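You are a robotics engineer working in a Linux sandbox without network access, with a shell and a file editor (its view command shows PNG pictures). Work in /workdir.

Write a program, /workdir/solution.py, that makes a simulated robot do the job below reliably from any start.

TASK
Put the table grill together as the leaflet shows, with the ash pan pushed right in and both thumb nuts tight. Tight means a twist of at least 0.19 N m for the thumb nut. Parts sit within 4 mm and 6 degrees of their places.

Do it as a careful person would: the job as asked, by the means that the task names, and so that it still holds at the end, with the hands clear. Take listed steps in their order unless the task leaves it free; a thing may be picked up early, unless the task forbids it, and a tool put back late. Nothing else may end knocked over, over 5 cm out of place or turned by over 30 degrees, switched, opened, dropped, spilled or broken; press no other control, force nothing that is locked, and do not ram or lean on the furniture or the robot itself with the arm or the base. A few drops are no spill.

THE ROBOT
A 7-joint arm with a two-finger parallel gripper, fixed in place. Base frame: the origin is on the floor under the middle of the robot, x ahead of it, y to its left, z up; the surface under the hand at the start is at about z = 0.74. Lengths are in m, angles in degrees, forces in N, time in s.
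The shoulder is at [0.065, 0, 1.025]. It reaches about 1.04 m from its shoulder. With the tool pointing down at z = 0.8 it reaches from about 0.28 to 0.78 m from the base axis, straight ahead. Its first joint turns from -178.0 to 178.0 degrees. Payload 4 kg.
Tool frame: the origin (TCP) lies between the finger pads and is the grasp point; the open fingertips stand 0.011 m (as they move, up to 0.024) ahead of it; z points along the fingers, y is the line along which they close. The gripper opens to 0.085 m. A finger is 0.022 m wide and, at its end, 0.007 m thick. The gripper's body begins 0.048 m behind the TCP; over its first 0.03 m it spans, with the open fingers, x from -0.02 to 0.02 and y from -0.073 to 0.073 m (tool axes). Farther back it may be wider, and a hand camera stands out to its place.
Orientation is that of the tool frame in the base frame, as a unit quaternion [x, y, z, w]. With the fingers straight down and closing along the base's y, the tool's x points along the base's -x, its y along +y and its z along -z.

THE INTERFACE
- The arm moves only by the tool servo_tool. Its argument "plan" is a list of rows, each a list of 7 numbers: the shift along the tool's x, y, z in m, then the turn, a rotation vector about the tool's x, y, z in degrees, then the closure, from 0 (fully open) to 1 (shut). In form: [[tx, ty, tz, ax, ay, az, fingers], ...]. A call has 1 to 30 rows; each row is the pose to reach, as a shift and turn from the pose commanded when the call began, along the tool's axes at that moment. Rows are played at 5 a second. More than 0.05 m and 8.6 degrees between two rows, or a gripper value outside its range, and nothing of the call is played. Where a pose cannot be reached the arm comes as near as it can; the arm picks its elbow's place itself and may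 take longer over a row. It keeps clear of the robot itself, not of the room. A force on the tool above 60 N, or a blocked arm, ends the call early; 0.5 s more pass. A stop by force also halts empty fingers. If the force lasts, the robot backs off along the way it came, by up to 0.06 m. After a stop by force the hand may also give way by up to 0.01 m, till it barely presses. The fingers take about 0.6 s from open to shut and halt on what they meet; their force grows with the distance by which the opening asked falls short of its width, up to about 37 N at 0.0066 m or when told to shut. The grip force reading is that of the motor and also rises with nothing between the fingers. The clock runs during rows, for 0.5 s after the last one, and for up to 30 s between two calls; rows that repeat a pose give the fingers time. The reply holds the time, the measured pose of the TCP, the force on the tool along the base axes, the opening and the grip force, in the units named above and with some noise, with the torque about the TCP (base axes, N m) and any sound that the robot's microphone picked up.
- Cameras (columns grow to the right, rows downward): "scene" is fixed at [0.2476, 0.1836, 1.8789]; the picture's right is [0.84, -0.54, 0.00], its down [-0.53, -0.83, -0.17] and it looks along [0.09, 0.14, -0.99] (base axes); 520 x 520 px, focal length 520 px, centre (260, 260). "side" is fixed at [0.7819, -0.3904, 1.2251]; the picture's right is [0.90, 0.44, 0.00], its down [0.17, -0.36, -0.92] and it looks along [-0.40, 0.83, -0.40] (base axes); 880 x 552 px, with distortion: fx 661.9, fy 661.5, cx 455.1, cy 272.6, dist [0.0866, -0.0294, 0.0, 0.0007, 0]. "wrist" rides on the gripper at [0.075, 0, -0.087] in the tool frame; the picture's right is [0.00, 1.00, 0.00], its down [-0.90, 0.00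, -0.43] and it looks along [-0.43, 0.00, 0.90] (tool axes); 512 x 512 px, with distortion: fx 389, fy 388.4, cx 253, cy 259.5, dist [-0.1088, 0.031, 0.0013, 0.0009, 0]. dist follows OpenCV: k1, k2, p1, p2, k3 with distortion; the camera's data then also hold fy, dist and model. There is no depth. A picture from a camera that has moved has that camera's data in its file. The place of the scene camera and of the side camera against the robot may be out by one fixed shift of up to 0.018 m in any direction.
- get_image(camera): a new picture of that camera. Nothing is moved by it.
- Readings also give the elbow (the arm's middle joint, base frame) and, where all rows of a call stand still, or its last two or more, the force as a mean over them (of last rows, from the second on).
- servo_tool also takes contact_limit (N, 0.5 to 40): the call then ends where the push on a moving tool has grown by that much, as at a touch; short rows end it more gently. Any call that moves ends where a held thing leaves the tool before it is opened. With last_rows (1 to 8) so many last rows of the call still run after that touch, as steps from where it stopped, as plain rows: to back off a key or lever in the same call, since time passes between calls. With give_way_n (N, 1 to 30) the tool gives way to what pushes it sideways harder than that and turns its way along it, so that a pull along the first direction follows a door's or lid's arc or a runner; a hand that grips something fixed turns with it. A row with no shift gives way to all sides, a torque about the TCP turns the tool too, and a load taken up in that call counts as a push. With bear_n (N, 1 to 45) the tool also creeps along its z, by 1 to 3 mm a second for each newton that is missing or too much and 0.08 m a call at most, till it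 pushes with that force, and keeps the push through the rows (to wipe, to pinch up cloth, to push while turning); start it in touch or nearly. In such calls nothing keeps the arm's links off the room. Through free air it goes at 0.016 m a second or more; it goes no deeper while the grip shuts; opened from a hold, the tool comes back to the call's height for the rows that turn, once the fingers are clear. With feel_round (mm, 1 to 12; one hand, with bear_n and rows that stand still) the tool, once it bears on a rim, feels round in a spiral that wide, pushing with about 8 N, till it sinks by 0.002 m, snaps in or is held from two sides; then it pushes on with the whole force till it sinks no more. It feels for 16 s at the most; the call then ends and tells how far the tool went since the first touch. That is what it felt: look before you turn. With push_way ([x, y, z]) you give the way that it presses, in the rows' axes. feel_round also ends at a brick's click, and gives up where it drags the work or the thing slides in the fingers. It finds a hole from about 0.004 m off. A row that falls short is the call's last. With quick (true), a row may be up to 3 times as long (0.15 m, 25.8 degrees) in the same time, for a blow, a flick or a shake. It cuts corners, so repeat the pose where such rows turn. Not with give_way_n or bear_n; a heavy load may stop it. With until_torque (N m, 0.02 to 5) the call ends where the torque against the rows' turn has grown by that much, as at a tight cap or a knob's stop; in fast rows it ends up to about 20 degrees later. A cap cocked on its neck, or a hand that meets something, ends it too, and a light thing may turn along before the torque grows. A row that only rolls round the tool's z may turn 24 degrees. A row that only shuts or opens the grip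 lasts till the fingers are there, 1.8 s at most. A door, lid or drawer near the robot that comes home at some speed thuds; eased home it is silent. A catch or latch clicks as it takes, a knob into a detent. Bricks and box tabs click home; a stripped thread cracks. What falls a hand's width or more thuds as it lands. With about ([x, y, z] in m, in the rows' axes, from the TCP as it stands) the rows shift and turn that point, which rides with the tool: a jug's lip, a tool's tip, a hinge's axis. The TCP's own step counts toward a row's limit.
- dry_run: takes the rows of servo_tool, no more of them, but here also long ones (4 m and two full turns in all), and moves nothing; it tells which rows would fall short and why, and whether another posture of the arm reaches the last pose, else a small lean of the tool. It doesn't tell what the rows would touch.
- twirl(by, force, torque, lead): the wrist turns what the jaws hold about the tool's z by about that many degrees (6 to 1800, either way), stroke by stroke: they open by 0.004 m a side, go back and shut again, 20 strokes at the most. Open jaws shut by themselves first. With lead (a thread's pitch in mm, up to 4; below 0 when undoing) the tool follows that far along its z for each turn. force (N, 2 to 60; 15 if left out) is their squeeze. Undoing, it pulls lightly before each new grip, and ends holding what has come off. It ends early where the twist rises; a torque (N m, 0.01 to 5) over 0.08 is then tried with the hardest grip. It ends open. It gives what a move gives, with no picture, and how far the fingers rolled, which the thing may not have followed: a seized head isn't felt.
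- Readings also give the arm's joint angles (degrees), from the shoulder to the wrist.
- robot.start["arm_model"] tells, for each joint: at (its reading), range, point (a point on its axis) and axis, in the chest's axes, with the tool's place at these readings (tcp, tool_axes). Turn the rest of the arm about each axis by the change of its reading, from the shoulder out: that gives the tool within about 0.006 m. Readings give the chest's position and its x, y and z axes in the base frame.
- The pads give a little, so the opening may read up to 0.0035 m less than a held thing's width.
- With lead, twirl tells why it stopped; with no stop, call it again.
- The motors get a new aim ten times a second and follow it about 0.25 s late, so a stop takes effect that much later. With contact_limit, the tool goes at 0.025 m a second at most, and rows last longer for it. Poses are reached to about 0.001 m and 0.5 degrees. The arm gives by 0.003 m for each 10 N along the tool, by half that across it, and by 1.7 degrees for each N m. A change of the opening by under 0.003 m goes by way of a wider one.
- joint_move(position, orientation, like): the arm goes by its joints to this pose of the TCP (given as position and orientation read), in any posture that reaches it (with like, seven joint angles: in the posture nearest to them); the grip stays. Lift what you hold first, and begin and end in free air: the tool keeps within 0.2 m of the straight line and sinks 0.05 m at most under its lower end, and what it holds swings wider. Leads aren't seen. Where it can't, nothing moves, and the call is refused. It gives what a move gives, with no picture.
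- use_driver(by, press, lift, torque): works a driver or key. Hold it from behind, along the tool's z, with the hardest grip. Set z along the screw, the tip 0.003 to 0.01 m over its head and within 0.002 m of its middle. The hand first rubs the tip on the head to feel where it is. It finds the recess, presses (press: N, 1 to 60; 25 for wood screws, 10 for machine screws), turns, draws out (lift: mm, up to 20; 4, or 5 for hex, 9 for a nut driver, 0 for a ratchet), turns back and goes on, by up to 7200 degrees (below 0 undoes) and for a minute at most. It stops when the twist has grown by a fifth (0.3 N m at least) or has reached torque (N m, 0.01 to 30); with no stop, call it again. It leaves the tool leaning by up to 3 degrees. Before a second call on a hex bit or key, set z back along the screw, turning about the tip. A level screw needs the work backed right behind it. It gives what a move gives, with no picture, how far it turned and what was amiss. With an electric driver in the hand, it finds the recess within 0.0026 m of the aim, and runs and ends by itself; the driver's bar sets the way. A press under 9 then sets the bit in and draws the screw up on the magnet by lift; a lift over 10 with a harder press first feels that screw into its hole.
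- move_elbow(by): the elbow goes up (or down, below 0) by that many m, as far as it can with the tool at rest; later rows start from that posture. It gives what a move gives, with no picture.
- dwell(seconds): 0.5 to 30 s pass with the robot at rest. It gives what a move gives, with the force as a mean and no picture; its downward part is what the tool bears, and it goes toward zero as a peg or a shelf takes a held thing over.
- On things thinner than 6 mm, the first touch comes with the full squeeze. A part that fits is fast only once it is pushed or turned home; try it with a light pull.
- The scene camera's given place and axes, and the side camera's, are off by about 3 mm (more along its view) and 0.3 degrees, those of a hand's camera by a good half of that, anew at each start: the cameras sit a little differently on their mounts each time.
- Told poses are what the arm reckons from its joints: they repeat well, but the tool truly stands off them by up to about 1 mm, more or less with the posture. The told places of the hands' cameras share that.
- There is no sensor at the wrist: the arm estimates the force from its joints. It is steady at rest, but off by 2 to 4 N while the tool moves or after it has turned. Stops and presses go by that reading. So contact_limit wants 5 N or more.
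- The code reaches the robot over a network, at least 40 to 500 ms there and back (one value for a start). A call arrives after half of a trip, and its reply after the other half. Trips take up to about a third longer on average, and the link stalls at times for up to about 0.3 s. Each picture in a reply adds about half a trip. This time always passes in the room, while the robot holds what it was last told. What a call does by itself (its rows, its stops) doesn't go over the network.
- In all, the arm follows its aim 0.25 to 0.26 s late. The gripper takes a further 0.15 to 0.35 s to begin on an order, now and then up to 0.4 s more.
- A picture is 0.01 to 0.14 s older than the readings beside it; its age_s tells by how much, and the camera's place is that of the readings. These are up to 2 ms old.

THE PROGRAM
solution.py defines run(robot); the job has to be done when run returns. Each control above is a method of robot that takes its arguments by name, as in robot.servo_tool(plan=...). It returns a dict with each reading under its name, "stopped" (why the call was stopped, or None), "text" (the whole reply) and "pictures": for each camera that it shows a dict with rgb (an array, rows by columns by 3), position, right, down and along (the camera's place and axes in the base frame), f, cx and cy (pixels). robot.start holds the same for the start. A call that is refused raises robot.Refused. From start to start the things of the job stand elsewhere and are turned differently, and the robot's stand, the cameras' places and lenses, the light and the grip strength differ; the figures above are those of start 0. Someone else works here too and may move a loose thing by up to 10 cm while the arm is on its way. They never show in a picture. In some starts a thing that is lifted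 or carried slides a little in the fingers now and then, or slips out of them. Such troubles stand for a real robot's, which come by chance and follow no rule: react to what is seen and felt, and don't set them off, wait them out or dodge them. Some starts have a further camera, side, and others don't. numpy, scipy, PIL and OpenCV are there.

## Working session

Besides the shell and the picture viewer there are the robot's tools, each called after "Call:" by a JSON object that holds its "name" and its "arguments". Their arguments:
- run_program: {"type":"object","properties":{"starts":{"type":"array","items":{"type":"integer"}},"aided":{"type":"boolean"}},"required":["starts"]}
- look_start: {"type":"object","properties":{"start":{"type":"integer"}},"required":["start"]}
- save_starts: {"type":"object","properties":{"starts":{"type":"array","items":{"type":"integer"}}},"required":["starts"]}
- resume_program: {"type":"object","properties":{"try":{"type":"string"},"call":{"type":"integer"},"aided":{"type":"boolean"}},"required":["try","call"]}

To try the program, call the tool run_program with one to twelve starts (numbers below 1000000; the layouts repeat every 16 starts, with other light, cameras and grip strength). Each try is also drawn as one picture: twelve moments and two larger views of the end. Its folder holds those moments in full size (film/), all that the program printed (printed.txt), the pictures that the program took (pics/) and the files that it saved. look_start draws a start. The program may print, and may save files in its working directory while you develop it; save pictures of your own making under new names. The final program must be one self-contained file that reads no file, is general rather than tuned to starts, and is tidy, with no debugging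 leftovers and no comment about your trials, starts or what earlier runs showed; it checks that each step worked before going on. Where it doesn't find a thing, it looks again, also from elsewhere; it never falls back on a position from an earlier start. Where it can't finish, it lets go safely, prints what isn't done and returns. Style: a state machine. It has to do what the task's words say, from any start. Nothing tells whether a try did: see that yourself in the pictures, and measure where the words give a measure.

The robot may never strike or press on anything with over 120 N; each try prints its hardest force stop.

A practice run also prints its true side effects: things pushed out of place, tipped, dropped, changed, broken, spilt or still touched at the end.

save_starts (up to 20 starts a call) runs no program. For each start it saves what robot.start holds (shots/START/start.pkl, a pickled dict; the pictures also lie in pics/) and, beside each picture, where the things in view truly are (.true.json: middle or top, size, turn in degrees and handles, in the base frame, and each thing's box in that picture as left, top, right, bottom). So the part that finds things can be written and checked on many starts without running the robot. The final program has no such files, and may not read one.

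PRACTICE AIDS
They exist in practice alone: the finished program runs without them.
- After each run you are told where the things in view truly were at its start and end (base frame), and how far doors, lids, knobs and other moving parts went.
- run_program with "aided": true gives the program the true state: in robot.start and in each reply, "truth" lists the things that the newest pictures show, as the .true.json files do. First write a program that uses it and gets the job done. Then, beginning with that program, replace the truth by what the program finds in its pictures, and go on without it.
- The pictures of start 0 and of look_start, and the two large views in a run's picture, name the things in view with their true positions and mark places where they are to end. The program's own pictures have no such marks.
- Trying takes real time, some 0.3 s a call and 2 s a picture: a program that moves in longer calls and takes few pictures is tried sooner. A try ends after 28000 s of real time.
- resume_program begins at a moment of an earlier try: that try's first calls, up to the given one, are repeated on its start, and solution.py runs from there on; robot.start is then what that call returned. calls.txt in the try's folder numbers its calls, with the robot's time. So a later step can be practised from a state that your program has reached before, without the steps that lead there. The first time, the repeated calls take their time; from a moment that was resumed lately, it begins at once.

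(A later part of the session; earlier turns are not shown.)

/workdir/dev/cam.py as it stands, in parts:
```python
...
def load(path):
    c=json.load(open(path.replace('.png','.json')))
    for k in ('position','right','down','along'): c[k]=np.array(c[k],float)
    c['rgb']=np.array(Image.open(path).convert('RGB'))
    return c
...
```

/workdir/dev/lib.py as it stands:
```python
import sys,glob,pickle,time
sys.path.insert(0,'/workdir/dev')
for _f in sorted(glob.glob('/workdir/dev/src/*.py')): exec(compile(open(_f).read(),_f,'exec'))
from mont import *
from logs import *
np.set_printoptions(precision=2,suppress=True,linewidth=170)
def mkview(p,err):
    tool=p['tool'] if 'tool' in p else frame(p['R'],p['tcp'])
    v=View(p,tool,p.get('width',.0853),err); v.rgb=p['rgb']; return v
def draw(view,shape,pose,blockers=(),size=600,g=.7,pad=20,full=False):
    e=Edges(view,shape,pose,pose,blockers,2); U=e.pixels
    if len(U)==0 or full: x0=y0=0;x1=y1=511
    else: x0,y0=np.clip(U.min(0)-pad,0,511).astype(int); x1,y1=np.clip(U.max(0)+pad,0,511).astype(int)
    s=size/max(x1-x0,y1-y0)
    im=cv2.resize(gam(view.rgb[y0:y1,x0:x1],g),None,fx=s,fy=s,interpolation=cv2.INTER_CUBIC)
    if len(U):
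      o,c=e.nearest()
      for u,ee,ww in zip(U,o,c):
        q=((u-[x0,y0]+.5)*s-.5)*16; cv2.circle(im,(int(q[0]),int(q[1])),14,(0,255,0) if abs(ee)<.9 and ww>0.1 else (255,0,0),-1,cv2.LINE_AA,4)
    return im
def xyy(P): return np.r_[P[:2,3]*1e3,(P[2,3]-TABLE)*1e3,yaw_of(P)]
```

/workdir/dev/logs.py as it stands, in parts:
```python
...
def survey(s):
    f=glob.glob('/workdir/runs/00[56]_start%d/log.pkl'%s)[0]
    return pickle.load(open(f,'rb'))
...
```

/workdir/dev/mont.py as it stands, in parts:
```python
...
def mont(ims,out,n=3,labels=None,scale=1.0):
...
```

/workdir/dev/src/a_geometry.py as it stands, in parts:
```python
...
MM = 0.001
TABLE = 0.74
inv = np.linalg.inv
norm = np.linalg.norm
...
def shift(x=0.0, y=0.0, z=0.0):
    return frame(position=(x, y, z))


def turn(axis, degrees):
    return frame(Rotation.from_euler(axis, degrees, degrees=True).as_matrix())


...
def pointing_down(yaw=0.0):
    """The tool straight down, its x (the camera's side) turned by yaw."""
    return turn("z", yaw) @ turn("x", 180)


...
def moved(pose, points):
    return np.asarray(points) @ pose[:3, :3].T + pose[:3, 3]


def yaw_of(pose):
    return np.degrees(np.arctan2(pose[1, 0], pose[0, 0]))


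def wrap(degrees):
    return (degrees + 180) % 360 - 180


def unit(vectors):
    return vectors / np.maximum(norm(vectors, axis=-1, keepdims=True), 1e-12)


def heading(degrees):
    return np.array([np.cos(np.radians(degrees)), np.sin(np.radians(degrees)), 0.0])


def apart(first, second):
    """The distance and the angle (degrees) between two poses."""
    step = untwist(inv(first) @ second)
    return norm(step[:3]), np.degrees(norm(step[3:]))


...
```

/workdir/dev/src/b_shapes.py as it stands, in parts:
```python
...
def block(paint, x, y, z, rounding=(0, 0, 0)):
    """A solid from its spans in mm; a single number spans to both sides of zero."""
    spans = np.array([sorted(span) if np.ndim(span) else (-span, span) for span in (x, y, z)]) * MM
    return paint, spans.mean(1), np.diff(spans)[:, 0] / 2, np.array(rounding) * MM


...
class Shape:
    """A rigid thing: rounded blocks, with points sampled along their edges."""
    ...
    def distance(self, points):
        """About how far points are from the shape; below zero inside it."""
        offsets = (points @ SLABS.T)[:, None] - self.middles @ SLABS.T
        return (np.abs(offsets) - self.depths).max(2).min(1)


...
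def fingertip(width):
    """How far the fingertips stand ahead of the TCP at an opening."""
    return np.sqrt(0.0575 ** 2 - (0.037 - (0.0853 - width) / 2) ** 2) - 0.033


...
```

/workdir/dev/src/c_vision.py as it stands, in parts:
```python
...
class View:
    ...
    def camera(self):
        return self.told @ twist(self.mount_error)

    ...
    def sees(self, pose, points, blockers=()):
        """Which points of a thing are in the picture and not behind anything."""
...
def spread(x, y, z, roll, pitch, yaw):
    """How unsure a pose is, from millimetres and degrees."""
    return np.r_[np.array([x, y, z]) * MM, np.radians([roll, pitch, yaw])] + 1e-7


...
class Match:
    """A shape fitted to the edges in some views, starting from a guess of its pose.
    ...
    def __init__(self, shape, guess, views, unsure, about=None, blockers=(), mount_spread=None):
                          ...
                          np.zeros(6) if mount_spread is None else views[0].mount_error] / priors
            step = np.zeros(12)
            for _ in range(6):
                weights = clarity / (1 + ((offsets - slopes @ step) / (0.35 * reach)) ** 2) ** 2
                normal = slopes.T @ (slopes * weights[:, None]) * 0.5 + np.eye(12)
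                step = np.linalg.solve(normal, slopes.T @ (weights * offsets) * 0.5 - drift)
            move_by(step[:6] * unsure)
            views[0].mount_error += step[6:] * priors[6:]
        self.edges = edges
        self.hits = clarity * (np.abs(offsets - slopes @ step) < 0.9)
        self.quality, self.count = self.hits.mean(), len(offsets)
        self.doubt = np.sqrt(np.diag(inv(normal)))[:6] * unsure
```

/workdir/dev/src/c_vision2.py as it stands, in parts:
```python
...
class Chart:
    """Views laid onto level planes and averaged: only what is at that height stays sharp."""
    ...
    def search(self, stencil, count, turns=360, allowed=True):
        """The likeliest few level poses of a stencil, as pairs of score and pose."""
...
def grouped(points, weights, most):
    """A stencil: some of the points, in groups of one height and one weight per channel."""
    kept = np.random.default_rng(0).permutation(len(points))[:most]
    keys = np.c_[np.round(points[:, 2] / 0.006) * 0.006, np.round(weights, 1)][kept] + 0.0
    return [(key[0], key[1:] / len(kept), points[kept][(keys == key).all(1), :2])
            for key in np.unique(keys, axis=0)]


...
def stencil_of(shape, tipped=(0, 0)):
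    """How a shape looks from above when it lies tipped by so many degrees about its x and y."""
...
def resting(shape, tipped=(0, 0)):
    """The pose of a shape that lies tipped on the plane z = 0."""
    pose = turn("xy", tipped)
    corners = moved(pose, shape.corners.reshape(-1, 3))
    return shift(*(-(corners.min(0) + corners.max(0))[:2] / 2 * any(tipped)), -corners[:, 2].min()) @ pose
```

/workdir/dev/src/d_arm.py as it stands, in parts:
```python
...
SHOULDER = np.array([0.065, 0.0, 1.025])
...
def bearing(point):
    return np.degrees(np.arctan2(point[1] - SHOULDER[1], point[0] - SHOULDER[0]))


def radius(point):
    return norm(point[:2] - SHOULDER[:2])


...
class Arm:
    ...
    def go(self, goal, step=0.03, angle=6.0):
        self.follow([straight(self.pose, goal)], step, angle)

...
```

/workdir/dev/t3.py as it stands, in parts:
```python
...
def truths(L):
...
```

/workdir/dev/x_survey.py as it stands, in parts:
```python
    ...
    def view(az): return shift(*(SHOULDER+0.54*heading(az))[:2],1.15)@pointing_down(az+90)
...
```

View /tmp/m0.png

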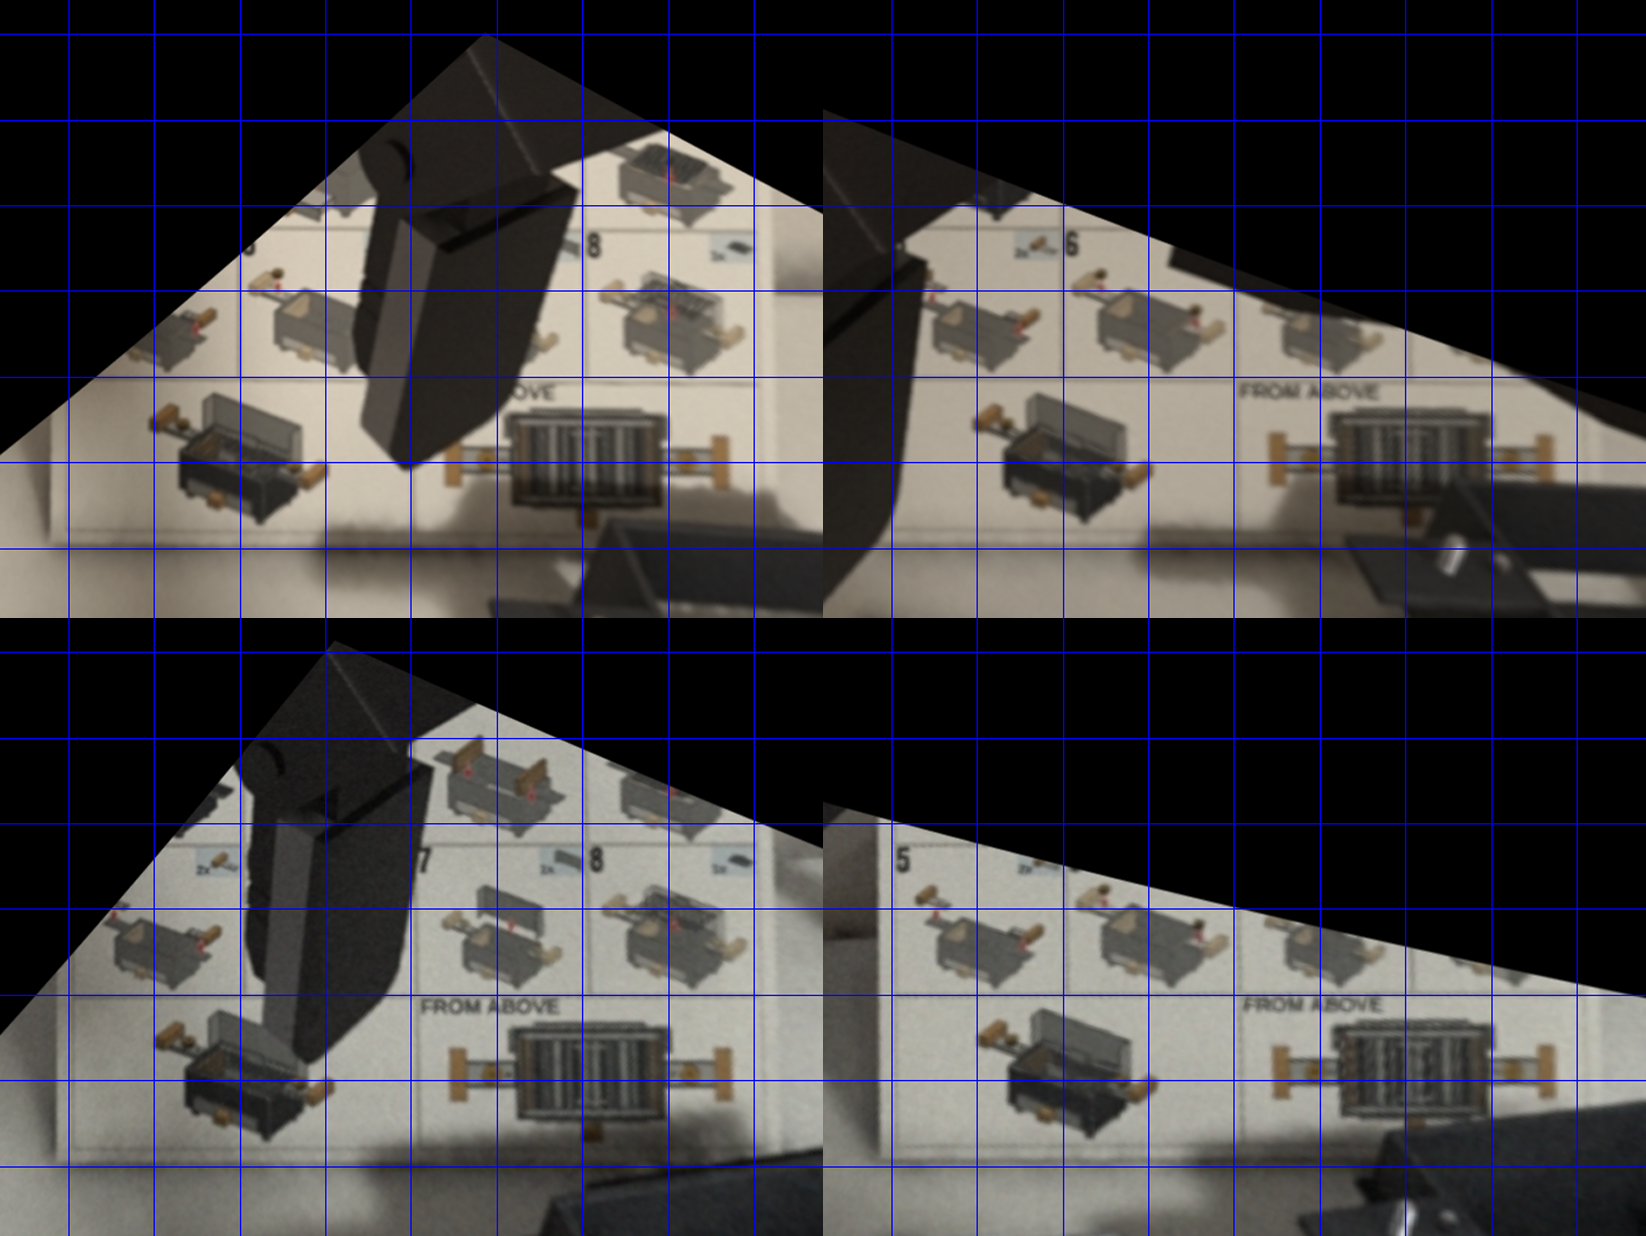

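```bash
cd /workdir/dev; cat > src/e_parts.py <<'E'
# -------------------------------------------------------------------- the parts

class Grip:
    """A way to hold a part: the tool's pose in the part's frame, and how good it is."""

    def __init__(self, tip, yaw, lean, width, play, cost):
        self.width, self.opening = width * MM, min(width + play, 85) * MM
        self.tip = fingertip(self.width)
        lift = 0.008 * abs(np.sin(np.radians(lean)))
        self.pose = (shift(*np.array(tip) * MM) @ shift(z=lift) @ pointing_down(yaw)
                     @ turn("y", lean) @ shift(z=-self.tip))
        self.lean, self.cost = lean, cost

    def rolled(self, degrees):
        """The tool's pose, rolled about the fingertips; the part follows as they shut."""
        return self.pose @ shift(z=self.tip) @ turn("x", degrees) @ shift(z=-self.tip)


def grips(tips, yaws, width, play=16, cost=0.0, leans=(0, 12, -12, 24, -24, 36, -36), best=0):
    """Grips with the fingertips at places in mm, the camera's side turned by the yaws."""
    return [Grip(tip, yaw, lean, width, play, cost + abs(lean - best) / 16)
            for tip in tips for yaw in yaws for lean in leans]


def seat(x, y, z, yaw=0):
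    return shift(x * MM, y * MM, z * MM) @ turn("z", yaw)


class Kind:
    """A kind of part: its shape, its seats in the fire box, and its grips.

    `turns` is the turn after which it looks the same, `entry` the way (in the
    box's frame) from its seat to where it is lined up, `short` how far above its
    seat the fingers must let go.
    """

    def __init__(self, name, shape, turns, seats=(), entry=(0, 0, 0), short=0, fitting=(), fetching=(), rolls=(0,)):
        self.name, self.shape, self.turns, self.seats = name, shape, turns, seats
        self.entry, self.short = np.array(entry) * MM, short * MM
        self.fitting, self.grips, self.rolls = list(fitting), [*fitting, *fetching], rolls


BOX = Kind("fire box", FIRE_BOX, 360, fetching=[
    *grips([(0, -57.5, 74)], (0, 180), 5, play=24, leans=(0,)),
    *grips([(0, 62, 74)], (0, 180), 14, play=22, leans=(0,), cost=0.3)])
ASH_PAN = Kind(
    "ash pan", PAN, 360, [seat(0, -18, 22)], entry=(0, -124, 3),
    fitting=[*grips([(0, -58, 3)], [-90], 28, leans=(-12, -18, -24), best=-24),
             *grips([(0, -58, 3)], [90], 28, leans=(14, 24, 34), best=24, cost=0.6)],
    fetching=[*grips([(0, -59, 3)], (90, -90), 28, leans=(0,), cost=1),
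              *grips([(0, -43.6, 6)], (0, 180), 6, play=22, cost=3)])
FIRE_BRICK = Kind(
    "fire brick", BRICK, 180, [seat(87, 0, 50), seat(-87, 0, 50)], entry=(0, 0, 65), short=23,
    fitting=grips([(0, 0, 34)], (90, -90), 14, leans=(0,)),
    fetching=grips([(0, y, 26) for y in (0, 20, -20)], (90, -90), 14, play=22, cost=1),
    rolls=(0, 8, -8, 16, -16))
COAL_GRATE = Kind(
    "coal grate", GRATE, 180, [seat(0, 0, 50)], entry=(0, 0, 66),
    fitting=grips([(0, 0, 10)], (90, -90), 8, leans=(0, 12, -12)),
    fetching=[*grips([(0, 0, 10)], (90, -90), 8, leans=(24, -24, 36, -36)),
              *grips([(0, 0, 10)], (0, 180), 40, cost=1)])
GRILL_HANDLE = Kind(
    "handle", HANDLE, 360, [seat(145, 0, 105), seat(-145, 0, 105, 180)], entry=(0, 0, 27),
    fitting=[*grips([(32, 0, 5.5)], [180], 70, leans=(0, 12, -12)),
             *grips([(32.2, 0, 6.5)], (90, -90), 21.5, cost=1.2, leans=(0, 12, -12))],
    fetching=[*grips([(32, 0, 5.5)], (0, 180), 70, cost=1), *grips([(32.2, 0, 6.5)], (90, -90), 21.5, cost=1)])
THUMB_NUT = Kind(
    "thumb nut", NUT, 30, [seat(132, 0, 109), seat(-132, 0, 109)], entry=(0, 0, 28),
    fitting=grips([(0, 0, 7)], [0], 26, leans=(0,)),
    fetching=grips([(0, 0, 3)], [0], 26, leans=(12, -12, 24, -24, 36, -36, 48)))
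WIND_SHIELD = Kind(
    "wind shield", SHIELD, 360, [seat(0, 46.9, 75)], entry=(0, 0, 42),
    fitting=[*grips([(25, 16.1, 65)], [0], 3, play=24, leans=(0, 12, -12)),
             *grips([(-25, 16.1, 65)], [180], 3, play=24, leans=(0, 12, -12))],
    fetching=grips([(x, 16.1, 65) for x in (0, 30, -30)], (0, 180), 3, play=30, cost=1),
    rolls=(0, 8, -8, 16, -16, 22, -22))
COOKING_GRID = Kind(
    "cooking grid", GRID, 180, [seat(0, 0, 96)], entry=(0, 0, 22),
    fitting=[*grips([(0, -36.2, 8)], (0, 180), 4, leans=(0, 12, -12)),
             *grips([(0, -36.2, 8)], (90, -90), 40, cost=0.8, leans=(0, 12, -12))],
    fetching=grips([(0, -36.2, 8)], (90, -90), 40, cost=1))
STEPS = [ASH_PAN, FIRE_BRICK, COAL_GRATE, GRILL_HANDLE, THUMB_NUT, WIND_SHIELD, COOKING_GRID]

LEAFLET = Kind("leaflet", Shape([block("paper", 210, (0, 300), (-3, 0))], spacing=12), 360)
LEAFLET_LEAN = turn("x", 62)


def leaflet_stencil():
    """The lower rows of the leaflet: ruled lines, dark drawings and blank paper."""
    def row(height, spans, weight):
        points = [(u * MM, height * MM, 0) for span in spans for u in np.arange(*span, 8)]
        return grouped(moved(LEAFLET_LEAN, points), np.tile(weight, (len(points), 1)), 40)

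    level, upright = (-0.3, 0, 0, 0), (0.3, 0, 0, 0)
    return [*row(8, [(-200, 200)], level), *row(97, [(-200, 200)], level),
            *row(48, [(-130, -68), (60, 145)], (0, 0, 0.5, 0)),
            *row(48, [(-200, -150), (-45, 10), (190, 205)], (0, 0, -0.5, -0.2)),
            *row(48, [(65, 140)], upright), *row(48, [(23, 24), (178, 179), (-58, -57)], (0, 0, 0, 0.3))]


class Thing:
    """One thing on the table; `seated` once it is in its place in the box."""

    def __init__(self, kind, pose):
        self.kind, self.shape, self.pose = kind, kind.shape, pose
        self.seated = False

    def twins(self, pose=None):
        """Its pose, and those in which it looks the same."""
        pose = self.pose if pose is None else pose
        return [pose @ turn("z", yaw) for yaw in range(0, 360, self.kind.turns)]

    def footprint(self, pose=None):
        """Points round its outline on the table, and its height."""
        corners = moved(self.pose if pose is None else pose, self.shape.corners.reshape(-1, 3))
        if self.kind is LEAFLET:
            corners = corners[corners[:, 2] < TABLE + 0.01]
        hull = cv2.convexHull(corners[:, :2].astype(np.float32))[:, 0]
        points = [np.linspace(a, b, int(norm(b - a) / 0.025) + 1, endpoint=False)
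                  for a, b in zip(hull, np.roll(hull, 1, 0))]
        return np.vstack(points), 0.3 if self.kind is LEAFLET else corners[:, 2].max() - TABLE


def placed(things):
    return [(thing.shape, thing.pose) for thing in things]


def gap(first, first_pose, second, second_pose, far=0.03):
    """About how far apart two shapes are, up to `far`; below zero if they overlap."""
    nearest = far
    for shape, other, relative in ((first, second, inv(first_pose) @ second_pose),
                                   (second, first, inv(second_pose) @ first_pose)):
        points = moved(relative, other.points)
        corners = shape.corners.reshape(-1, 3)
        points = points[((points > corners.min(0) - far) & (points < corners.max(0) + far)).all(1)]
        if len(points):
            nearest = min(nearest, shape.distance(points).min())
    return nearest


def find(kind, chart, others, count=1, tipped=(0, 0)):
    """Fits of a kind of part to a chart, clear of other things, as (merit, match), best first."""
    allowed = np.ones(chart.cells.shape[:2], np.uint8)
    for other in others:
        if other.kind is not BOX:
            outline = (other.footprint()[0] - chart.low) / CELL
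            cv2.fillConvexPoly(allowed, outline.astype(np.int32), 0)
    found = []
    for score, level in chart.search(stencil_of(kind.shape, tipped), count + 5, 360 if any(tipped) else kind.turns, allowed):
        guess = level @ resting(kind.shape, tipped)
        if score < 0.25 or any(gap(kind.shape, guess, *other) < -0.004 for other in placed(others)):
            continue
        views = sorted(chart.views, key=lambda view: -view.sees(guess, kind.shape.points, placed(others)).mean()
                       / norm(view.camera[:3, 3] - guess[:3, 3]) ** 2)
        match = Match(kind.shape, guess, views[:3], spread(3, 3, 0, 0, 0, 3), level, placed(others))
        found.append((match.quality + 0.5 * score, match))
    kept = []
    for merit, match in sorted(found, key=lambda entry: -entry[0]):
        if all(gap(kind.shape, match.pose, kind.shape, other.pose) > -0.002 and
               apart(match.pose, other.pose)[0] > 0.02 for _, other in kept):
            kept.append((merit, match))
    return kept
E
cat > t6.py <<'E'
from t3 import *
N={'grill fire box':BOX,'ash pan':ASH_PAN,'coal grate':COAL_GRATE,'cooking grid':COOKING_GRID,'wind shield':WIND_SHIELD,'fire brick':FIRE_BRICK,'grill handle':GRILL_HANDLE,'thumb nut':THUMB_NUT}
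RN={v:k for k,v in N.items()}
if __name__=='__main__':
  for s in map(int,sys.argv[1:]):
    L=survey(s); T=truths(L); err=np.zeros(6); V=[mkview(p,err) for p in L[:-1]]
    sc=L[-1]; c=sc['position']+sc['along']*(TABLE-sc['position'][2])/sc['along'][2]; b0=bearing(c)
    o='== %d %s '%(s,np.round([min(bearing(P[:3,3])-b0 for v in T.values() for P in v),bearing(T['grill fire box'][0][:3,3])-b0,max(bearing(P[:3,3])-b0 for v in T.values() for P in v)]))
    V=[v for v in V if abs(bearing(v.tool[:3,3])-b0+10)<75]
    pts=np.array([SHOULDER[:2]+r*heading(b0+a)[:2] for r in (.25,.98) for a in range(-65,66,5)])
    t=time.time(); C=Chart(V,pts.min(0),pts.max(0)); things=[]
    for kind in (BOX,LEAFLET,ASH_PAN,COAL_GRATE,GRILL_HANDLE,THUMB_NUT,FIRE_BRICK,WIND_SHIELD,COOKING_GRID):
        if kind is LEAFLET:
            r=C.search(leaflet_stencil(),3); o+='\n leaflet '+' '.join('%.2f r%.2f b%.0f y%.0f;'%(sc,radius(P[:3,3]),bearing(P[:3,3])-b0,wrap(yaw_of(P)-b0+90)) for sc,P in r)+'\n'
            things.append(Thing(LEAFLET,r[0][1]@LEAFLET_LEAN)); continue
        cnt=max(1,len(kind.seats)); F=find(kind,C,things,cnt); o+=' | '+kind.name[-4:]
        for k,(merit,m) in enumerate(F[:cnt+1]):
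            Q=min(T[RN[kind]],key=lambda Q:norm(Q[:2,3]-m.pose[:2,3])); d=norm(Q[:2,3]-m.pose[:2,3])*1e3; a=abs(wrap((yaw_of(m.pose)-yaw_of(Q))*360/kind.turns))*kind.turns/360*(kind is not THUMB_NUT)
            o+=' %s%.2f/%.2f'%('' if d<7 and a<5 else '(' if k>=cnt else 'BAD(%d,%d)'%(d,a),merit,m.quality)
        if len(F)<cnt: o+=' MISSING'
        things+=[Thing(kind,m.pose) for _,m in F[:cnt]]
    pickle.dump([(t.kind.name,t.pose) for t in things],open('/tmp/things%d.pkl'%s,'wb'))
    print(o,round(time.time()-t),flush=True)
E
export OMP_NUM_THREADS=1 OPENBLAS_NUM_THREADS=1; (python3 t6.py 16 17 18 19 20 21 22 23 >/tmp/a.txt 2>&1 &  python3 t6.py 24 25 26 27 28 29 30 31 >/tmp/b.txt 2>&1; wait); cat /tmp/a.txt /tmp/b.txt
```

```text
== 16 [-38.   2.  44.]  |  box 1.22/0.75
 leaflet 1.15 r0.82 b17 y2; 0.70 r0.84 b17 y-8; 0.65 r0.33 b52 y-179;
 |  pan 1.16/0.65 (0.80/0.52 | rate 1.18/0.69 (0.68/0.43 | ndle 1.13/0.71 1.05/0.64 (0.65/0.36 |  nut 1.12/0.73 1.12/0.77 (0.60/0.38 | rick 0.99/0.57 BAD(194,76)0.91/0.55 0.91/0.55 | ield 0.89/0.58 (0.79/0.52 | grid 0.85/0.59 (0.66/0.45 23
== 17 [-38.   4.  41.]  |  box 0.97/0.58
 leaflet 0.94 r0.85 b17 y1; 0.54 r0.34 b59 y-170; 0.53 r0.35 b59 y180;
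 |  pan 1.09/0.56 (0.73/0.45 | rate 1.05/0.55 (0.75/0.41 | ndle 0.98/0.57 0.95/0.57 (0.62/0.38 |  nut 1.15/0.81 1.09/0.74 | rick 0.96/0.60 0.87/0.53 (0.79/0.54 | ield 0.91/0.58 (0.59/0.33 | grid 0.78/0.52 (0.62/0.38 25
== 18 [-48.   3.  43.]  |  box BAD(1,179)0.87/0.47
 leaflet 1.08 r0.82 b14 y-11; 0.69 r0.84 b13 y-21; 0.58 r0.68 b40 y-11;
 |  pan 1.01/0.51 (0.75/0.45 | rate 0.96/0.48 (0.63/0.33 | ndle 0.94/0.55 0.89/0.46 (0.50/0.22 |  nut 0.91/0.58 0.78/0.47 (0.41/0.20 | rick 0.85/0.53 0.84/0.49 (0.66/0.36 | ield 0.70/0.41 (0.66/0.42 | grid 0.76/0.49 (0.65/0.43 19
== 19 [-47. -11.  39.]  |  box 1.14/0.71
 leaflet 1.21 r0.77 b7 y-14; 0.65 r0.79 b7 y-24; 0.62 r0.76 b7 y-4;
 |  pan 1.05/0.54 (0.70/0.43 | rate 1.23/0.73 (0.87/0.51 | ndle 1.15/0.73 1.07/0.66 (0.65/0.40 |  nut 1.14/0.81 1.14/0.77 (0.50/0.29 | rick 1.12/0.72 1.01/0.59 (0.58/0.36 | ield 0.97/0.66 (0.71/0.47 | grid 0.96/0.67 (0.74/0.52 17
== 20 [-61. -13.  30.]  |  box 1.11/0.68
 leaflet 1.14 r0.80 b-2 y-19; 0.68 r0.82 b-2 y-29; 0.61 r0.79 b-4 y-9;
 |  pan 1.07/0.53 (0.74/0.45 | rate 1.08/0.62 (0.67/0.43 | ndle 1.04/0.62 1.01/0.58 (0.56/0.27 |  nut 1.10/0.73 1.01/0.67 (0.61/0.41 | rick 1.09/0.68 0.91/0.54 (0.83/0.51 | ield 0.80/0.55 (0.76/0.51 | grid 0.82/0.56 (0.68/0.46 17
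== 21 [-55. -11.  29.]  |  box 0.89/0.49 (0.55/0.30
 leaflet 1.01 r0.83 b3 y-30; 0.84 r0.84 b2 y-36; 0.75 r0.85 b2 y-40;
 |  pan 1.06/0.56 (0.76/0.47 | rate 1.06/0.59 (0.83/0.48 | ndle 1.10/0.68 1.07/0.65 (0.56/0.29 |  nut 1.03/0.71 0.95/0.66 | rick 0.96/0.58 0.91/0.58 (0.62/0.36 | ield 0.80/0.51 (0.66/0.46 | grid 0.76/0.51 (0.62/0.40 20
== 22 [-58. -10.  36.]  |  box 0.90/0.49
 leaflet 1.19 r0.80 b6 y-20; 0.89 r0.81 b6 y-27; 0.70 r0.82 b6 y-34;
 |  pan 1.01/0.52 (0.70/0.43 | rate 0.92/0.41 (0.65/0.39 | ndle 0.85/0.48 0.81/0.49 (0.66/0.42 |  nut 0.72/0.44 0.66/0.47 (0.54/0.36 | rick 1.01/0.61 0.79/0.42 (0.57/0.28 | ield 0.84/0.56 (0.67/0.46 | grid 0.87/0.59 (0.72/0.48 22
== 23 [-39.  -5.  40.]  |  box 1.08/0.65
 leaflet 0.98 r0.86 b11 y-14; 0.69 r0.88 b10 y-24; 0.62 r0.84 b11 y-4;
 |  pan 1.02/0.52 (0.77/0.49 | rate 1.09/0.63 (0.64/0.40 | ndle 1.16/0.73 1.15/0.71 (0.76/0.52 |  nut 1.18/0.87 1.05/0.75 | rick 1.22/0.79 1.08/0.71 (0.85/0.58 | ield 0.78/0.55 (0.72/0.48 | grid 0.83/0.56 (0.66/0.44 20
== 24 [-42.   4.  43.]  |  box 1.14/0.72
 leaflet 1.19 r0.75 b16 y4; 0.75 r0.76 b16 y-2; 0.60 r0.34 b56 y-171;
 |  pan 1.01/0.50 (0.71/0.42 | rate 1.14/0.62 (0.75/0.40 | ndle 1.12/0.68 1.06/0.63 (0.82/0.54 |  nut 1.08/0.75 1.04/0.75 (0.51/0.31 | rick 1.08/0.64 1.06/0.62 (0.61/0.36 | ield 0.95/0.64 (0.90/0.66 | grid 0.92/0.61 (0.62/0.47 24
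== 25 [-44. -10.  39.]  |  box 0.97/0.54
 leaflet 1.13 r0.76 b8 y-2; 0.74 r0.78 b8 y-13; 0.63 r0.76 b7 y4;
 |  pan 1.01/0.48 (0.78/0.49 | rate 1.08/0.60 (0.79/0.47 | ndle 0.94/0.55 0.93/0.53 (0.50/0.23 |  nut 0.86/0.55 0.81/0.52 (0.66/0.43 | rick 0.84/0.47 0.78/0.43 (0.64/0.37 | ield 0.75/0.47 (0.69/0.43 | grid 0.76/0.45 (0.59/0.37 24
== 26 [-56. -16.  35.]  |  box 1.12/0.72
 leaflet 1.16 r0.81 b10 y-11; 0.71 r0.83 b9 y-21; 0.57 r0.80 b9 y3;
 |  pan 1.13/0.59 (0.81/0.51 | rate 1.15/0.65 (0.67/0.39 | ndle 1.18/0.73 1.11/0.67 (0.62/0.35 |  nut 1.18/0.82 1.11/0.78 | rick 1.21/0.79 1.03/0.65 (0.79/0.52 | ield BAD(241,22)0.91/0.67 (0.83/0.58 | grid 0.76/0.49 (0.60/0.45 17
== 27 [-42.   0.  41.]  |  box 1.16/0.74 (0.68/0.42
 leaflet 1.19 r0.78 b10 y-9; 0.63 r0.79 b10 y-19; 0.59 r0.33 b40 y173;
 |  pan 1.14/0.60 (0.83/0.54 | rate 1.18/0.69 (0.77/0.47 | ndle 1.15/0.72 1.05/0.69 (0.63/0.36 |  nut 1.19/0.85 1.13/0.78 | rick 1.18/0.74 1.03/0.67 (0.69/0.42 | ield BAD(563,178)0.83/0.54 (0.72/0.44 | grid 0.94/0.68 (0.74/0.59 18
== 28 [-65. -11.  35.]  |  box 1.13/0.68
 leaflet 1.19 r0.80 b-3 y-24; 0.84 r0.82 b-3 y-31; 0.64 r0.80 b-5 y-14;
 |  pan 1.10/0.59 (0.79/0.51 | rate 1.21/0.70 (0.77/0.50 | ndle 1.07/0.63 1.07/0.67 (0.53/0.27 |  nut 1.05/0.71 0.97/0.65 (0.57/0.39 | rick 0.95/0.55 0.90/0.55 (0.68/0.39 | ield 0.85/0.55 (0.72/0.46 | grid 0.93/0.66 (0.77/0.55 18
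== 29 [-67. -13.  25.]  |  box 1.02/0.57
 leaflet 0.75 r0.87 b-1 y-24; 0.65 r0.89 b-2 y-34; 0.57 r0.75 b23 y-27;
 |  pan 1.02/0.53 (0.76/0.48 | rate 1.14/0.65 (0.68/0.42 | ndle 1.10/0.68 0.99/0.58 (0.94/0.70 |  nut 1.07/0.74 0.97/0.66 (0.50/0.29 | rick 1.00/0.63 0.92/0.56 (0.79/0.47 | ield 0.84/0.60 (0.70/0.42 | grid 0.91/0.66 (0.73/0.52 18
== 30 [-38.   8.  49.]  |  box 0.95/0.56
 leaflet 1.14 r0.77 b24 y5; 0.69 r0.79 b23 y-6; 0.63 r0.46 b60 y-69;
 |  pan 1.08/0.56 (0.76/0.48 | rate 1.09/0.59 (0.73/0.39 | ndle 1.08/0.68 0.94/0.55 (0.78/0.54 |  nut 1.04/0.70 0.95/0.73 | rick 0.96/0.58 0.94/0.53 (0.76/0.52 | ield 0.89/0.69 (0.69/0.43 | grid 0.88/0.59 (0.66/0.49 19
== 31 [-62.  -9.  29.]  |  box 1.10/0.67
 leaflet 1.17 r0.72 b-2 y-21; 0.72 r0.74 b-2 y-31; 0.56 r0.75 b-2 y-34;
 |  pan 1.06/0.52 (0.77/0.45 | rate 0.95/0.49 (0.66/0.37 | ndle 1.05/0.59 0.97/0.57 (0.57/0.28 |  nut 1.00/0.65 0.99/0.65 | rick 0.98/0.58 0.91/0.56 (0.69/0.45 | ield BAD(561,132)0.90/0.55 0.82/0.49 | grid 0.81/0.52 (0.58/0.42 18
```

```bash
cd /workdir/dev; cat > t7.py <<'E'
from t6 import *
ims=[]
for s,name,k in ((16,'fire brick',1),(26,'wind shield',0),(27,'wind shield',0),(31,'wind shield',0),(31,'wind shield',1),(21,'wind shield',0)):
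    L=survey(s); err=np.zeros(6); V=[mkview(p,err) for p in L[:-1]]
    P=[p for n,p in pickle.load(open('/tmp/things%d.pkl'%s,'rb')) if n==name]; kind=[q for q in STEPS if q.name==name][0]
    P=P[k] if k<len(P) else truths(L)[name][0]
    v=max(V,key=lambda v:v.sees(P,kind.shape.points).mean()/norm(v.camera[:3,3]-P[:3,3])**2)
    ims.append(draw(v,kind.shape,P,pad=50,size=560))
mont(ims,'/tmp/m0.png',3)
E
python3 t7.py
```

```text
(no output)
```

View /tmp/m0.png

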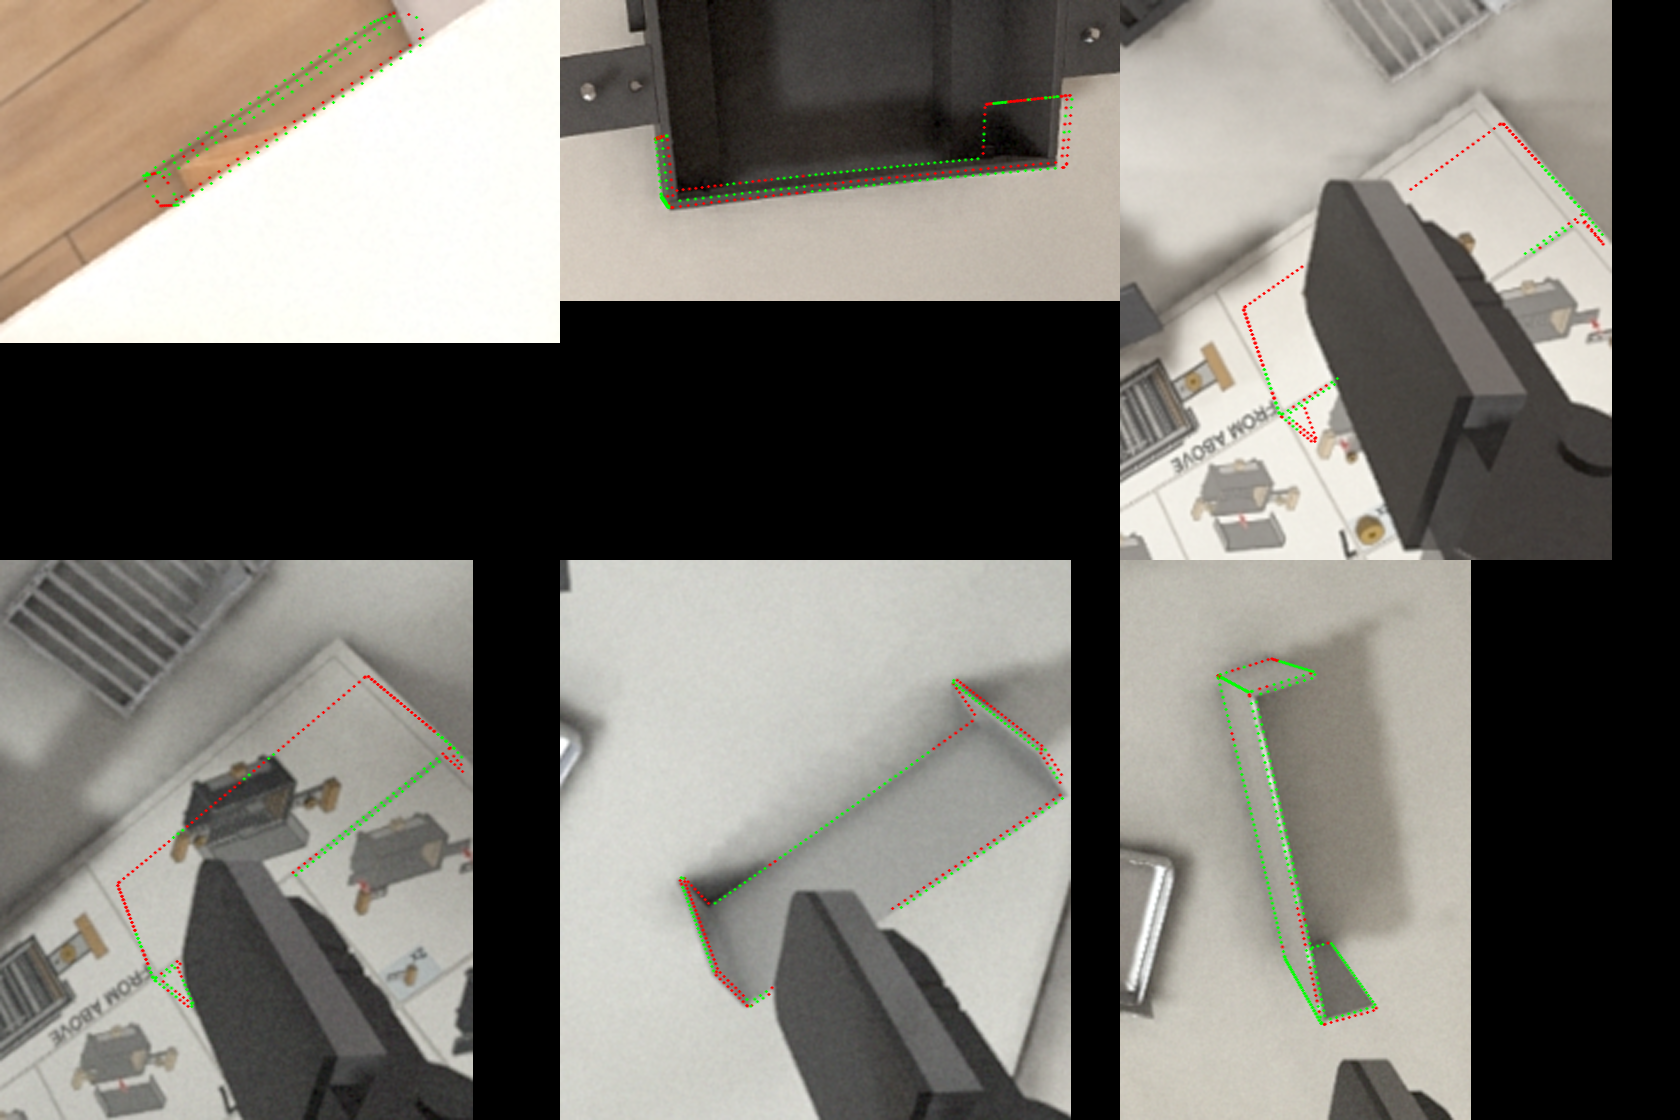

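```bash
cd /workdir/dev; python3 - <<'E'
f='/workdir/dev/src/c_vision.py'; s=open(f).read()
a=s.index('        self.edges = edges')
s=s[:a]+'''        hits = clarity * (np.abs(offsets - slopes @ step) < 0.9)
        axes = np.hstack([np.abs(shape.tangents[e.drawn]).argmax(1) for e in edges])
        counts = np.bincount(axes)
        self.quality = np.average(np.bincount(axes, hits) / np.maximum(counts, 1), weights=counts ** 0.4)
        self.count = len(hits)
        self.doubt = np.sqrt(np.diag(inv(normal)))[:6] * unsure
'''
open(f,'w').write(s)
f='/workdir/dev/src/e_parts.py'; s=open(f).read()
a=s.index('    def footprint'); b=s.index('def placed')
s=s[:a]+'''    def footprint(self, pose=None, below=0.099):
        """Points round the outline, seen from above, of what lies below a height."""
        corners = moved(self.pose if pose is None else pose, self.shape.corners.reshape(-1, 3))
        return outline_of(corners[corners[:, 2] < corners[:, 2].min() + below, :2])

    def height(self):
        return moved(self.pose, self.shape.corners)[..., 2].max() - TABLE


def outline_of(points):
    hull = cv2.convexHull(points.astype(np.float32))[:, 0]
    return np.vstack([np.linspace(a, b, int(norm(b - a) / 0.02) + 1, endpoint=False)
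                      for a, b in zip(hull, np.roll(hull, -1, 0))])


def depth_inside(outline, points):
    """How far points lie inside a convex outline; below zero outside it."""
    sides = unit(np.roll(outline, -1, 0) - outline)
    inward = sides[:, ::-1] * [-1, 1]
    return (points @ inward.T - (inward * outline).sum(1)).min(-1)


'''+s[b:]
a=s.index('def find(')
s=s[:a]+'''def find(kind, chart, others, count=1, tipped=(0, 0)):
    """Fits of a kind of part to a chart, clear of other things, as (merit, match), best first."""
    taken = [other.footprint(below=1 if other.kind is LEAFLET else 0.099) for other in others if not other.seated]
    allowed = np.all([depth_inside(outline, chart.cells) < 0 for outline in taken], axis=0)
    turns = 360 if any(tipped) else kind.turns
    found = []
    for score, level in chart.search(stencil_of(kind.shape, tipped), count + 5, turns, allowed):
        guess = level @ resting(kind.shape, tipped)
        outline = Thing(kind, guess).footprint()
        if score < 0.25 or any(depth_inside(other, outline).max() > 0.006 for other in taken):
            continue
        shown = [view.sees(guess, kind.shape.points, placed(others)).mean() for view in chart.views]
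        order = np.argsort([-share / norm(view.camera[:3, 3] - guess[:3, 3]) ** 2
                            for share, view in zip(shown, chart.views)])
        match = Match(kind.shape, guess, [chart.views[k] for k in order[:3]], spread(3, 3, 0, 0, 0, 3),
                      level, placed(others))
        found.append(((match.quality + 0.5 * score) * min(1, 0.4 + max(shown)), match))
    kept = []
    for merit, match in sorted(found, key=lambda entry: -entry[0]):
        outline = Thing(kind, match.pose).footprint()
        if all(depth_inside(Thing(kind, other.pose).footprint(), np.vstack([outline, outline.mean(0)])).max() < 0.003
               for _, other in kept):
            kept.append((merit, match))
    return kept
'''
open(f,'w').write(s)
f='/workdir/dev/t6.py'; s=open(f).read()
s=s.replace("        things+=[Thing(kind,m.pose) for _,m in F[:cnt]]\n","""        things+=[Thing(kind,m.pose) for _,m in F[:cnt]]
        if kind is BOX:
            vs=[v for v in V if v.sees(things[0].pose,FIRE_BOX.points).mean()>.3]
            for _ in range(2): m=Match(FIRE_BOX,things[0].pose,vs,spread(2,2,0,0,0,1),mount_spread=spread(2,2,2.5,.2,.2,.2)); things[0].pose=m.pose
            m2=Match(FIRE_BOX,things[0].pose@turn('z',180),vs,spread(2,2,0,0,0,1))
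            o+=' cal %.2f flip %.2f %s %s'%(m.quality,m2.quality,err[:3]*1e3,np.degrees(err[3:])); C.levels={}
""")
open(f,'w').write(s)
E
export OMP_NUM_THREADS=1 OPENBLAS_NUM_THREADS=1; (python3 t6.py 16 17 18 19 20 21 22 23 >/tmp/a.txt 2>&1 &  python3 t6.py 24 25 26 27 28 29 30 31 >/tmp/b.txt 2>&1; wait); cat /tmp/a.txt /tmp/b.txt | grep -v leaflet
```

```text
== 16 [-38.   2.  44.]  |  box 1.21/0.74 cal 0.76 flip 0.65 [0.69 1.08 1.09] [ 0.13  0.06 -0.14]
 |  pan 1.15/0.64 (0.72/0.37 | rate 1.24/0.75 (0.69/0.43 | ndle 1.13/0.71 1.11/0.70 (0.48/0.25 |  nut 1.19/0.80 1.16/0.81 (0.65/0.44 | rick 1.07/0.71 1.06/0.63 (0.87/0.50 | ield 0.96/0.65 (0.57/0.35 | grid 0.89/0.63 26
== 17 [-38.   4.  41.]  |  box 0.96/0.57 cal 0.69 flip 0.64 [ 3.89  0.93 -4.47] [0.04 0.09 0.04]
 |  pan 1.08/0.55 (0.69/0.37 | rate 1.09/0.59 | ndle 1.03/0.63 0.95/0.57 (0.52/0.35 |  nut 1.16/0.83 1.11/0.77 (0.50/0.33 | rick 1.03/0.68 0.90/0.56 (0.75/0.49 | ield 0.96/0.64 (0.48/0.25 | grid 0.83/0.57 22
== 18 [-48.   3.  43.]  |  box 0.87/0.49 cal 0.67 flip 0.61 [ 2.03  1.92 -0.53] [-0.09  0.06 -0.25]
 |  pan 1.06/0.56 (0.51/0.28 | rate 1.08/0.61 (0.63/0.35 | ndle 1.07/0.67 1.00/0.56 (0.44/0.35 |  nut 1.11/0.78 1.06/0.72 (0.53/0.35 | rick 0.99/0.63 0.87/0.55 (0.61/0.35 | ield 0.83/0.51 (0.40/0.21 | grid 0.87/0.59 30
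== 19 [-47. -11.  39.]  |  box 1.14/0.71 cal 0.76 flip 0.67 [ 1.04  0.54 -2.03] [-0.13  0.07 -0.02]
 |  pan 1.11/0.58 (0.68/0.39 | rate 1.26/0.74 (0.72/0.45 | ndle 1.20/0.77 1.08/0.65 (0.45/0.21 |  nut 1.16/0.82 1.15/0.78 (0.58/0.37 | rick 1.14/0.75 1.02/0.61 (0.55/0.29 | ield 0.94/0.64 (0.54/0.32 | grid 0.93/0.64 25
== 20 [-61. -13.  30.]  |  box 1.12/0.69 cal 0.71 flip 0.66 [ 1.76 -0.54 -1.27] [ 0.08 -0.05  0.1 ]
 |  pan 1.07/0.53 (0.63/0.36 | rate 1.14/0.68 (0.64/0.37 | ndle 1.09/0.70 1.09/0.65 (0.51/0.28 |  nut 1.16/0.81 1.12/0.76 (0.60/0.40 | rick 1.19/0.78 1.04/0.66 (0.79/0.47 | ield 0.87/0.62 (0.52/0.31 | grid 0.86/0.59 26
== 21 [-55. -11.  29.]  |  box 0.90/0.50 cal 0.66 flip 0.56 [ 1.81  1.31 -4.73] [0.11 0.07 0.06]
 |  pan 1.06/0.57 (0.56/0.32 | rate 1.13/0.66 (0.61/0.36 | ndle 1.13/0.72 1.07/0.65 (0.51/0.25 |  nut 1.10/0.78 1.02/0.71 (0.50/0.31 | rick 1.00/0.62 0.99/0.64 (0.60/0.24 | ield 0.82/0.52 (0.48/0.29 | grid 0.78/0.52 26
== 22 [-58. -10.  36.]  |  box 0.90/0.48 cal 0.76 flip 0.67 [-1.38 -0.16 -5.47] [-0.11 -0.18  0.12]
 |  pan 1.13/0.63 (0.66/0.39 | rate 1.22/0.72 (0.65/0.39 | ndle 1.16/0.78 1.12/0.71 (0.62/0.44 |  nut 1.13/0.79 1.01/0.75 (0.59/0.40 | rick 1.17/0.74 1.02/0.61 (0.55/0.27 | ield 0.99/0.69 (0.66/0.40 | grid 0.92/0.64 25
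== 23 [-39.  -5.  40.]  |  box 1.08/0.66 cal 0.70 flip 0.64 [2.18 0.69 0.14] [ 0.08 -0.   -0.06]
 |  pan 1.10/0.59 (0.41/0.17 | rate 1.14/0.68 (0.66/0.41 | ndle 1.17/0.75 1.14/0.69 (0.53/0.42 |  nut 1.15/0.87 1.09/0.80 (0.61/0.41 | rick 1.26/0.82 1.13/0.75 (0.76/0.49 | ield 0.79/0.58 (0.51/0.32 | grid 0.87/0.60 26
== 24 [-42.   4.  43.]  |  box 1.13/0.70 cal 0.71 flip 0.64 [ 3.2   1.32 -2.64] [ 0.08 -0.08 -0.13]
 |  pan 1.04/0.53 (0.61/0.34 | rate 1.12/0.61 (0.75/0.40 | ndle 1.10/0.66 1.08/0.63 (0.70/0.51 |  nut 1.13/0.80 1.08/0.77 (0.51/0.32 | rick 1.11/0.67 1.10/0.65 (0.56/0.30 | ield 0.99/0.68 (0.45/0.23 | grid 0.95/0.64 24
== 25 [-44. -10.  39.]  |  box 0.98/0.54 cal 0.71 flip 0.62 [ 0.72  1.18 -5.71] [ 0.01 -0.06  0.07]
 |  pan 1.06/0.52 (0.61/0.33 | rate 1.20/0.71 (0.69/0.39 | ndle 1.11/0.70 1.10/0.69 (0.49/0.27 |  nut 1.09/0.76 1.06/0.75 (0.63/0.41 | rick 1.11/0.71 1.00/0.65 (0.60/0.35 | ield 0.93/0.61 (0.52/0.33 | grid 0.86/0.55 26
== 26 [-56. -16.  35.]  |  box 1.12/0.72 cal 0.71 flip 0.64 [ 1.39  0.85 -1.18] [0.12 0.09 0.04]
 |  pan 1.12/0.59 (0.60/0.34 | rate 1.18/0.70 (0.68/0.40 | ndle 1.17/0.74 1.06/0.62 (0.48/0.25 |  nut 1.16/0.82 1.15/0.81 (0.63/0.43 | rick 1.18/0.76 1.08/0.71 (0.75/0.49 | ield 0.70/0.49 (0.43/0.20 | grid 0.82/0.55 29
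== 27 [-42.   0.  41.]  |  box 1.15/0.73 cal 0.72 flip 0.66 [1.79 0.15 0.37] [-0.04 -0.13 -0.13]
 |  pan 1.16/0.61 (0.56/0.31 | rate 1.18/0.69 (0.67/0.42 | ndle 1.16/0.72 1.07/0.71 (0.53/0.28 |  nut 1.18/0.83 1.14/0.80 (0.58/0.38 | rick 1.22/0.77 1.05/0.69 (0.70/0.42 | ield 0.80/0.59 (0.56/0.31 | grid 0.94/0.68 24
== 28 [-65. -11.  35.]  |  box 1.13/0.68 cal 0.72 flip 0.62 [ 2.52 -1.41  0.21] [-0.15 -0.09  0.02]
 |  pan 1.09/0.57 (0.60/0.33 | rate 1.22/0.71 (0.70/0.41 | ndle 1.17/0.73 1.06/0.66 (0.47/0.25 |  nut 1.13/0.79 1.10/0.77 (0.59/0.41 | rick 1.08/0.69 0.96/0.60 (0.64/0.35 | ield 0.89/0.58 (0.60/0.40 | grid 0.93/0.66 27
== 29 [-67. -13.  25.]  |  box 1.02/0.58 cal 0.72 flip 0.60 [ 0.97  1.28 -1.69] [-0.08 -0.01 -0.13]
 |  pan 1.06/0.55 (0.65/0.40 | rate 1.19/0.70 (0.70/0.44 | ndle 1.15/0.72 1.12/0.69 (0.62/0.66 |  nut 1.19/0.83 1.09/0.77 (0.50/0.29 | rick 1.01/0.64 0.98/0.62 (0.75/0.49 | ield 0.85/0.60 (0.62/0.45 | grid 0.93/0.67 23
== 30 [-38.   8.  49.]  |  box 0.94/0.56 cal 0.68 flip 0.62 [ 0.8   0.48 -2.76] [-0.23  0.15  0.05]
 |  pan 1.07/0.55 (0.70/0.42 | rate BAD(11,0)0.99/0.51 (0.72/0.38 | ndle 1.16/0.75 0.91/0.53 (0.69/0.52 |  nut 1.14/0.80 1.00/0.78 (0.59/0.38 | rick 1.13/0.71 1.00/0.63 (0.66/0.37 | ield 0.88/0.68 (0.44/0.25 | grid 0.90/0.59 21
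== 31 [-62.  -9.  29.]  |  box 1.10/0.67 cal 0.67 flip 0.56 [ 1.24  0.69 -1.18] [0.06 0.21 0.09]
 |  pan 1.08/0.54 (0.50/0.26 | rate 1.03/0.57 (0.65/0.35 | ndle 1.11/0.67 1.06/0.65 (0.39/0.17 |  nut 1.10/0.76 1.05/0.73 (0.53/0.37 | rick 1.09/0.70 0.92/0.57 (0.67/0.43 | ield 0.81/0.50 (0.62/0.38 | grid 0.82/0.53 20
```

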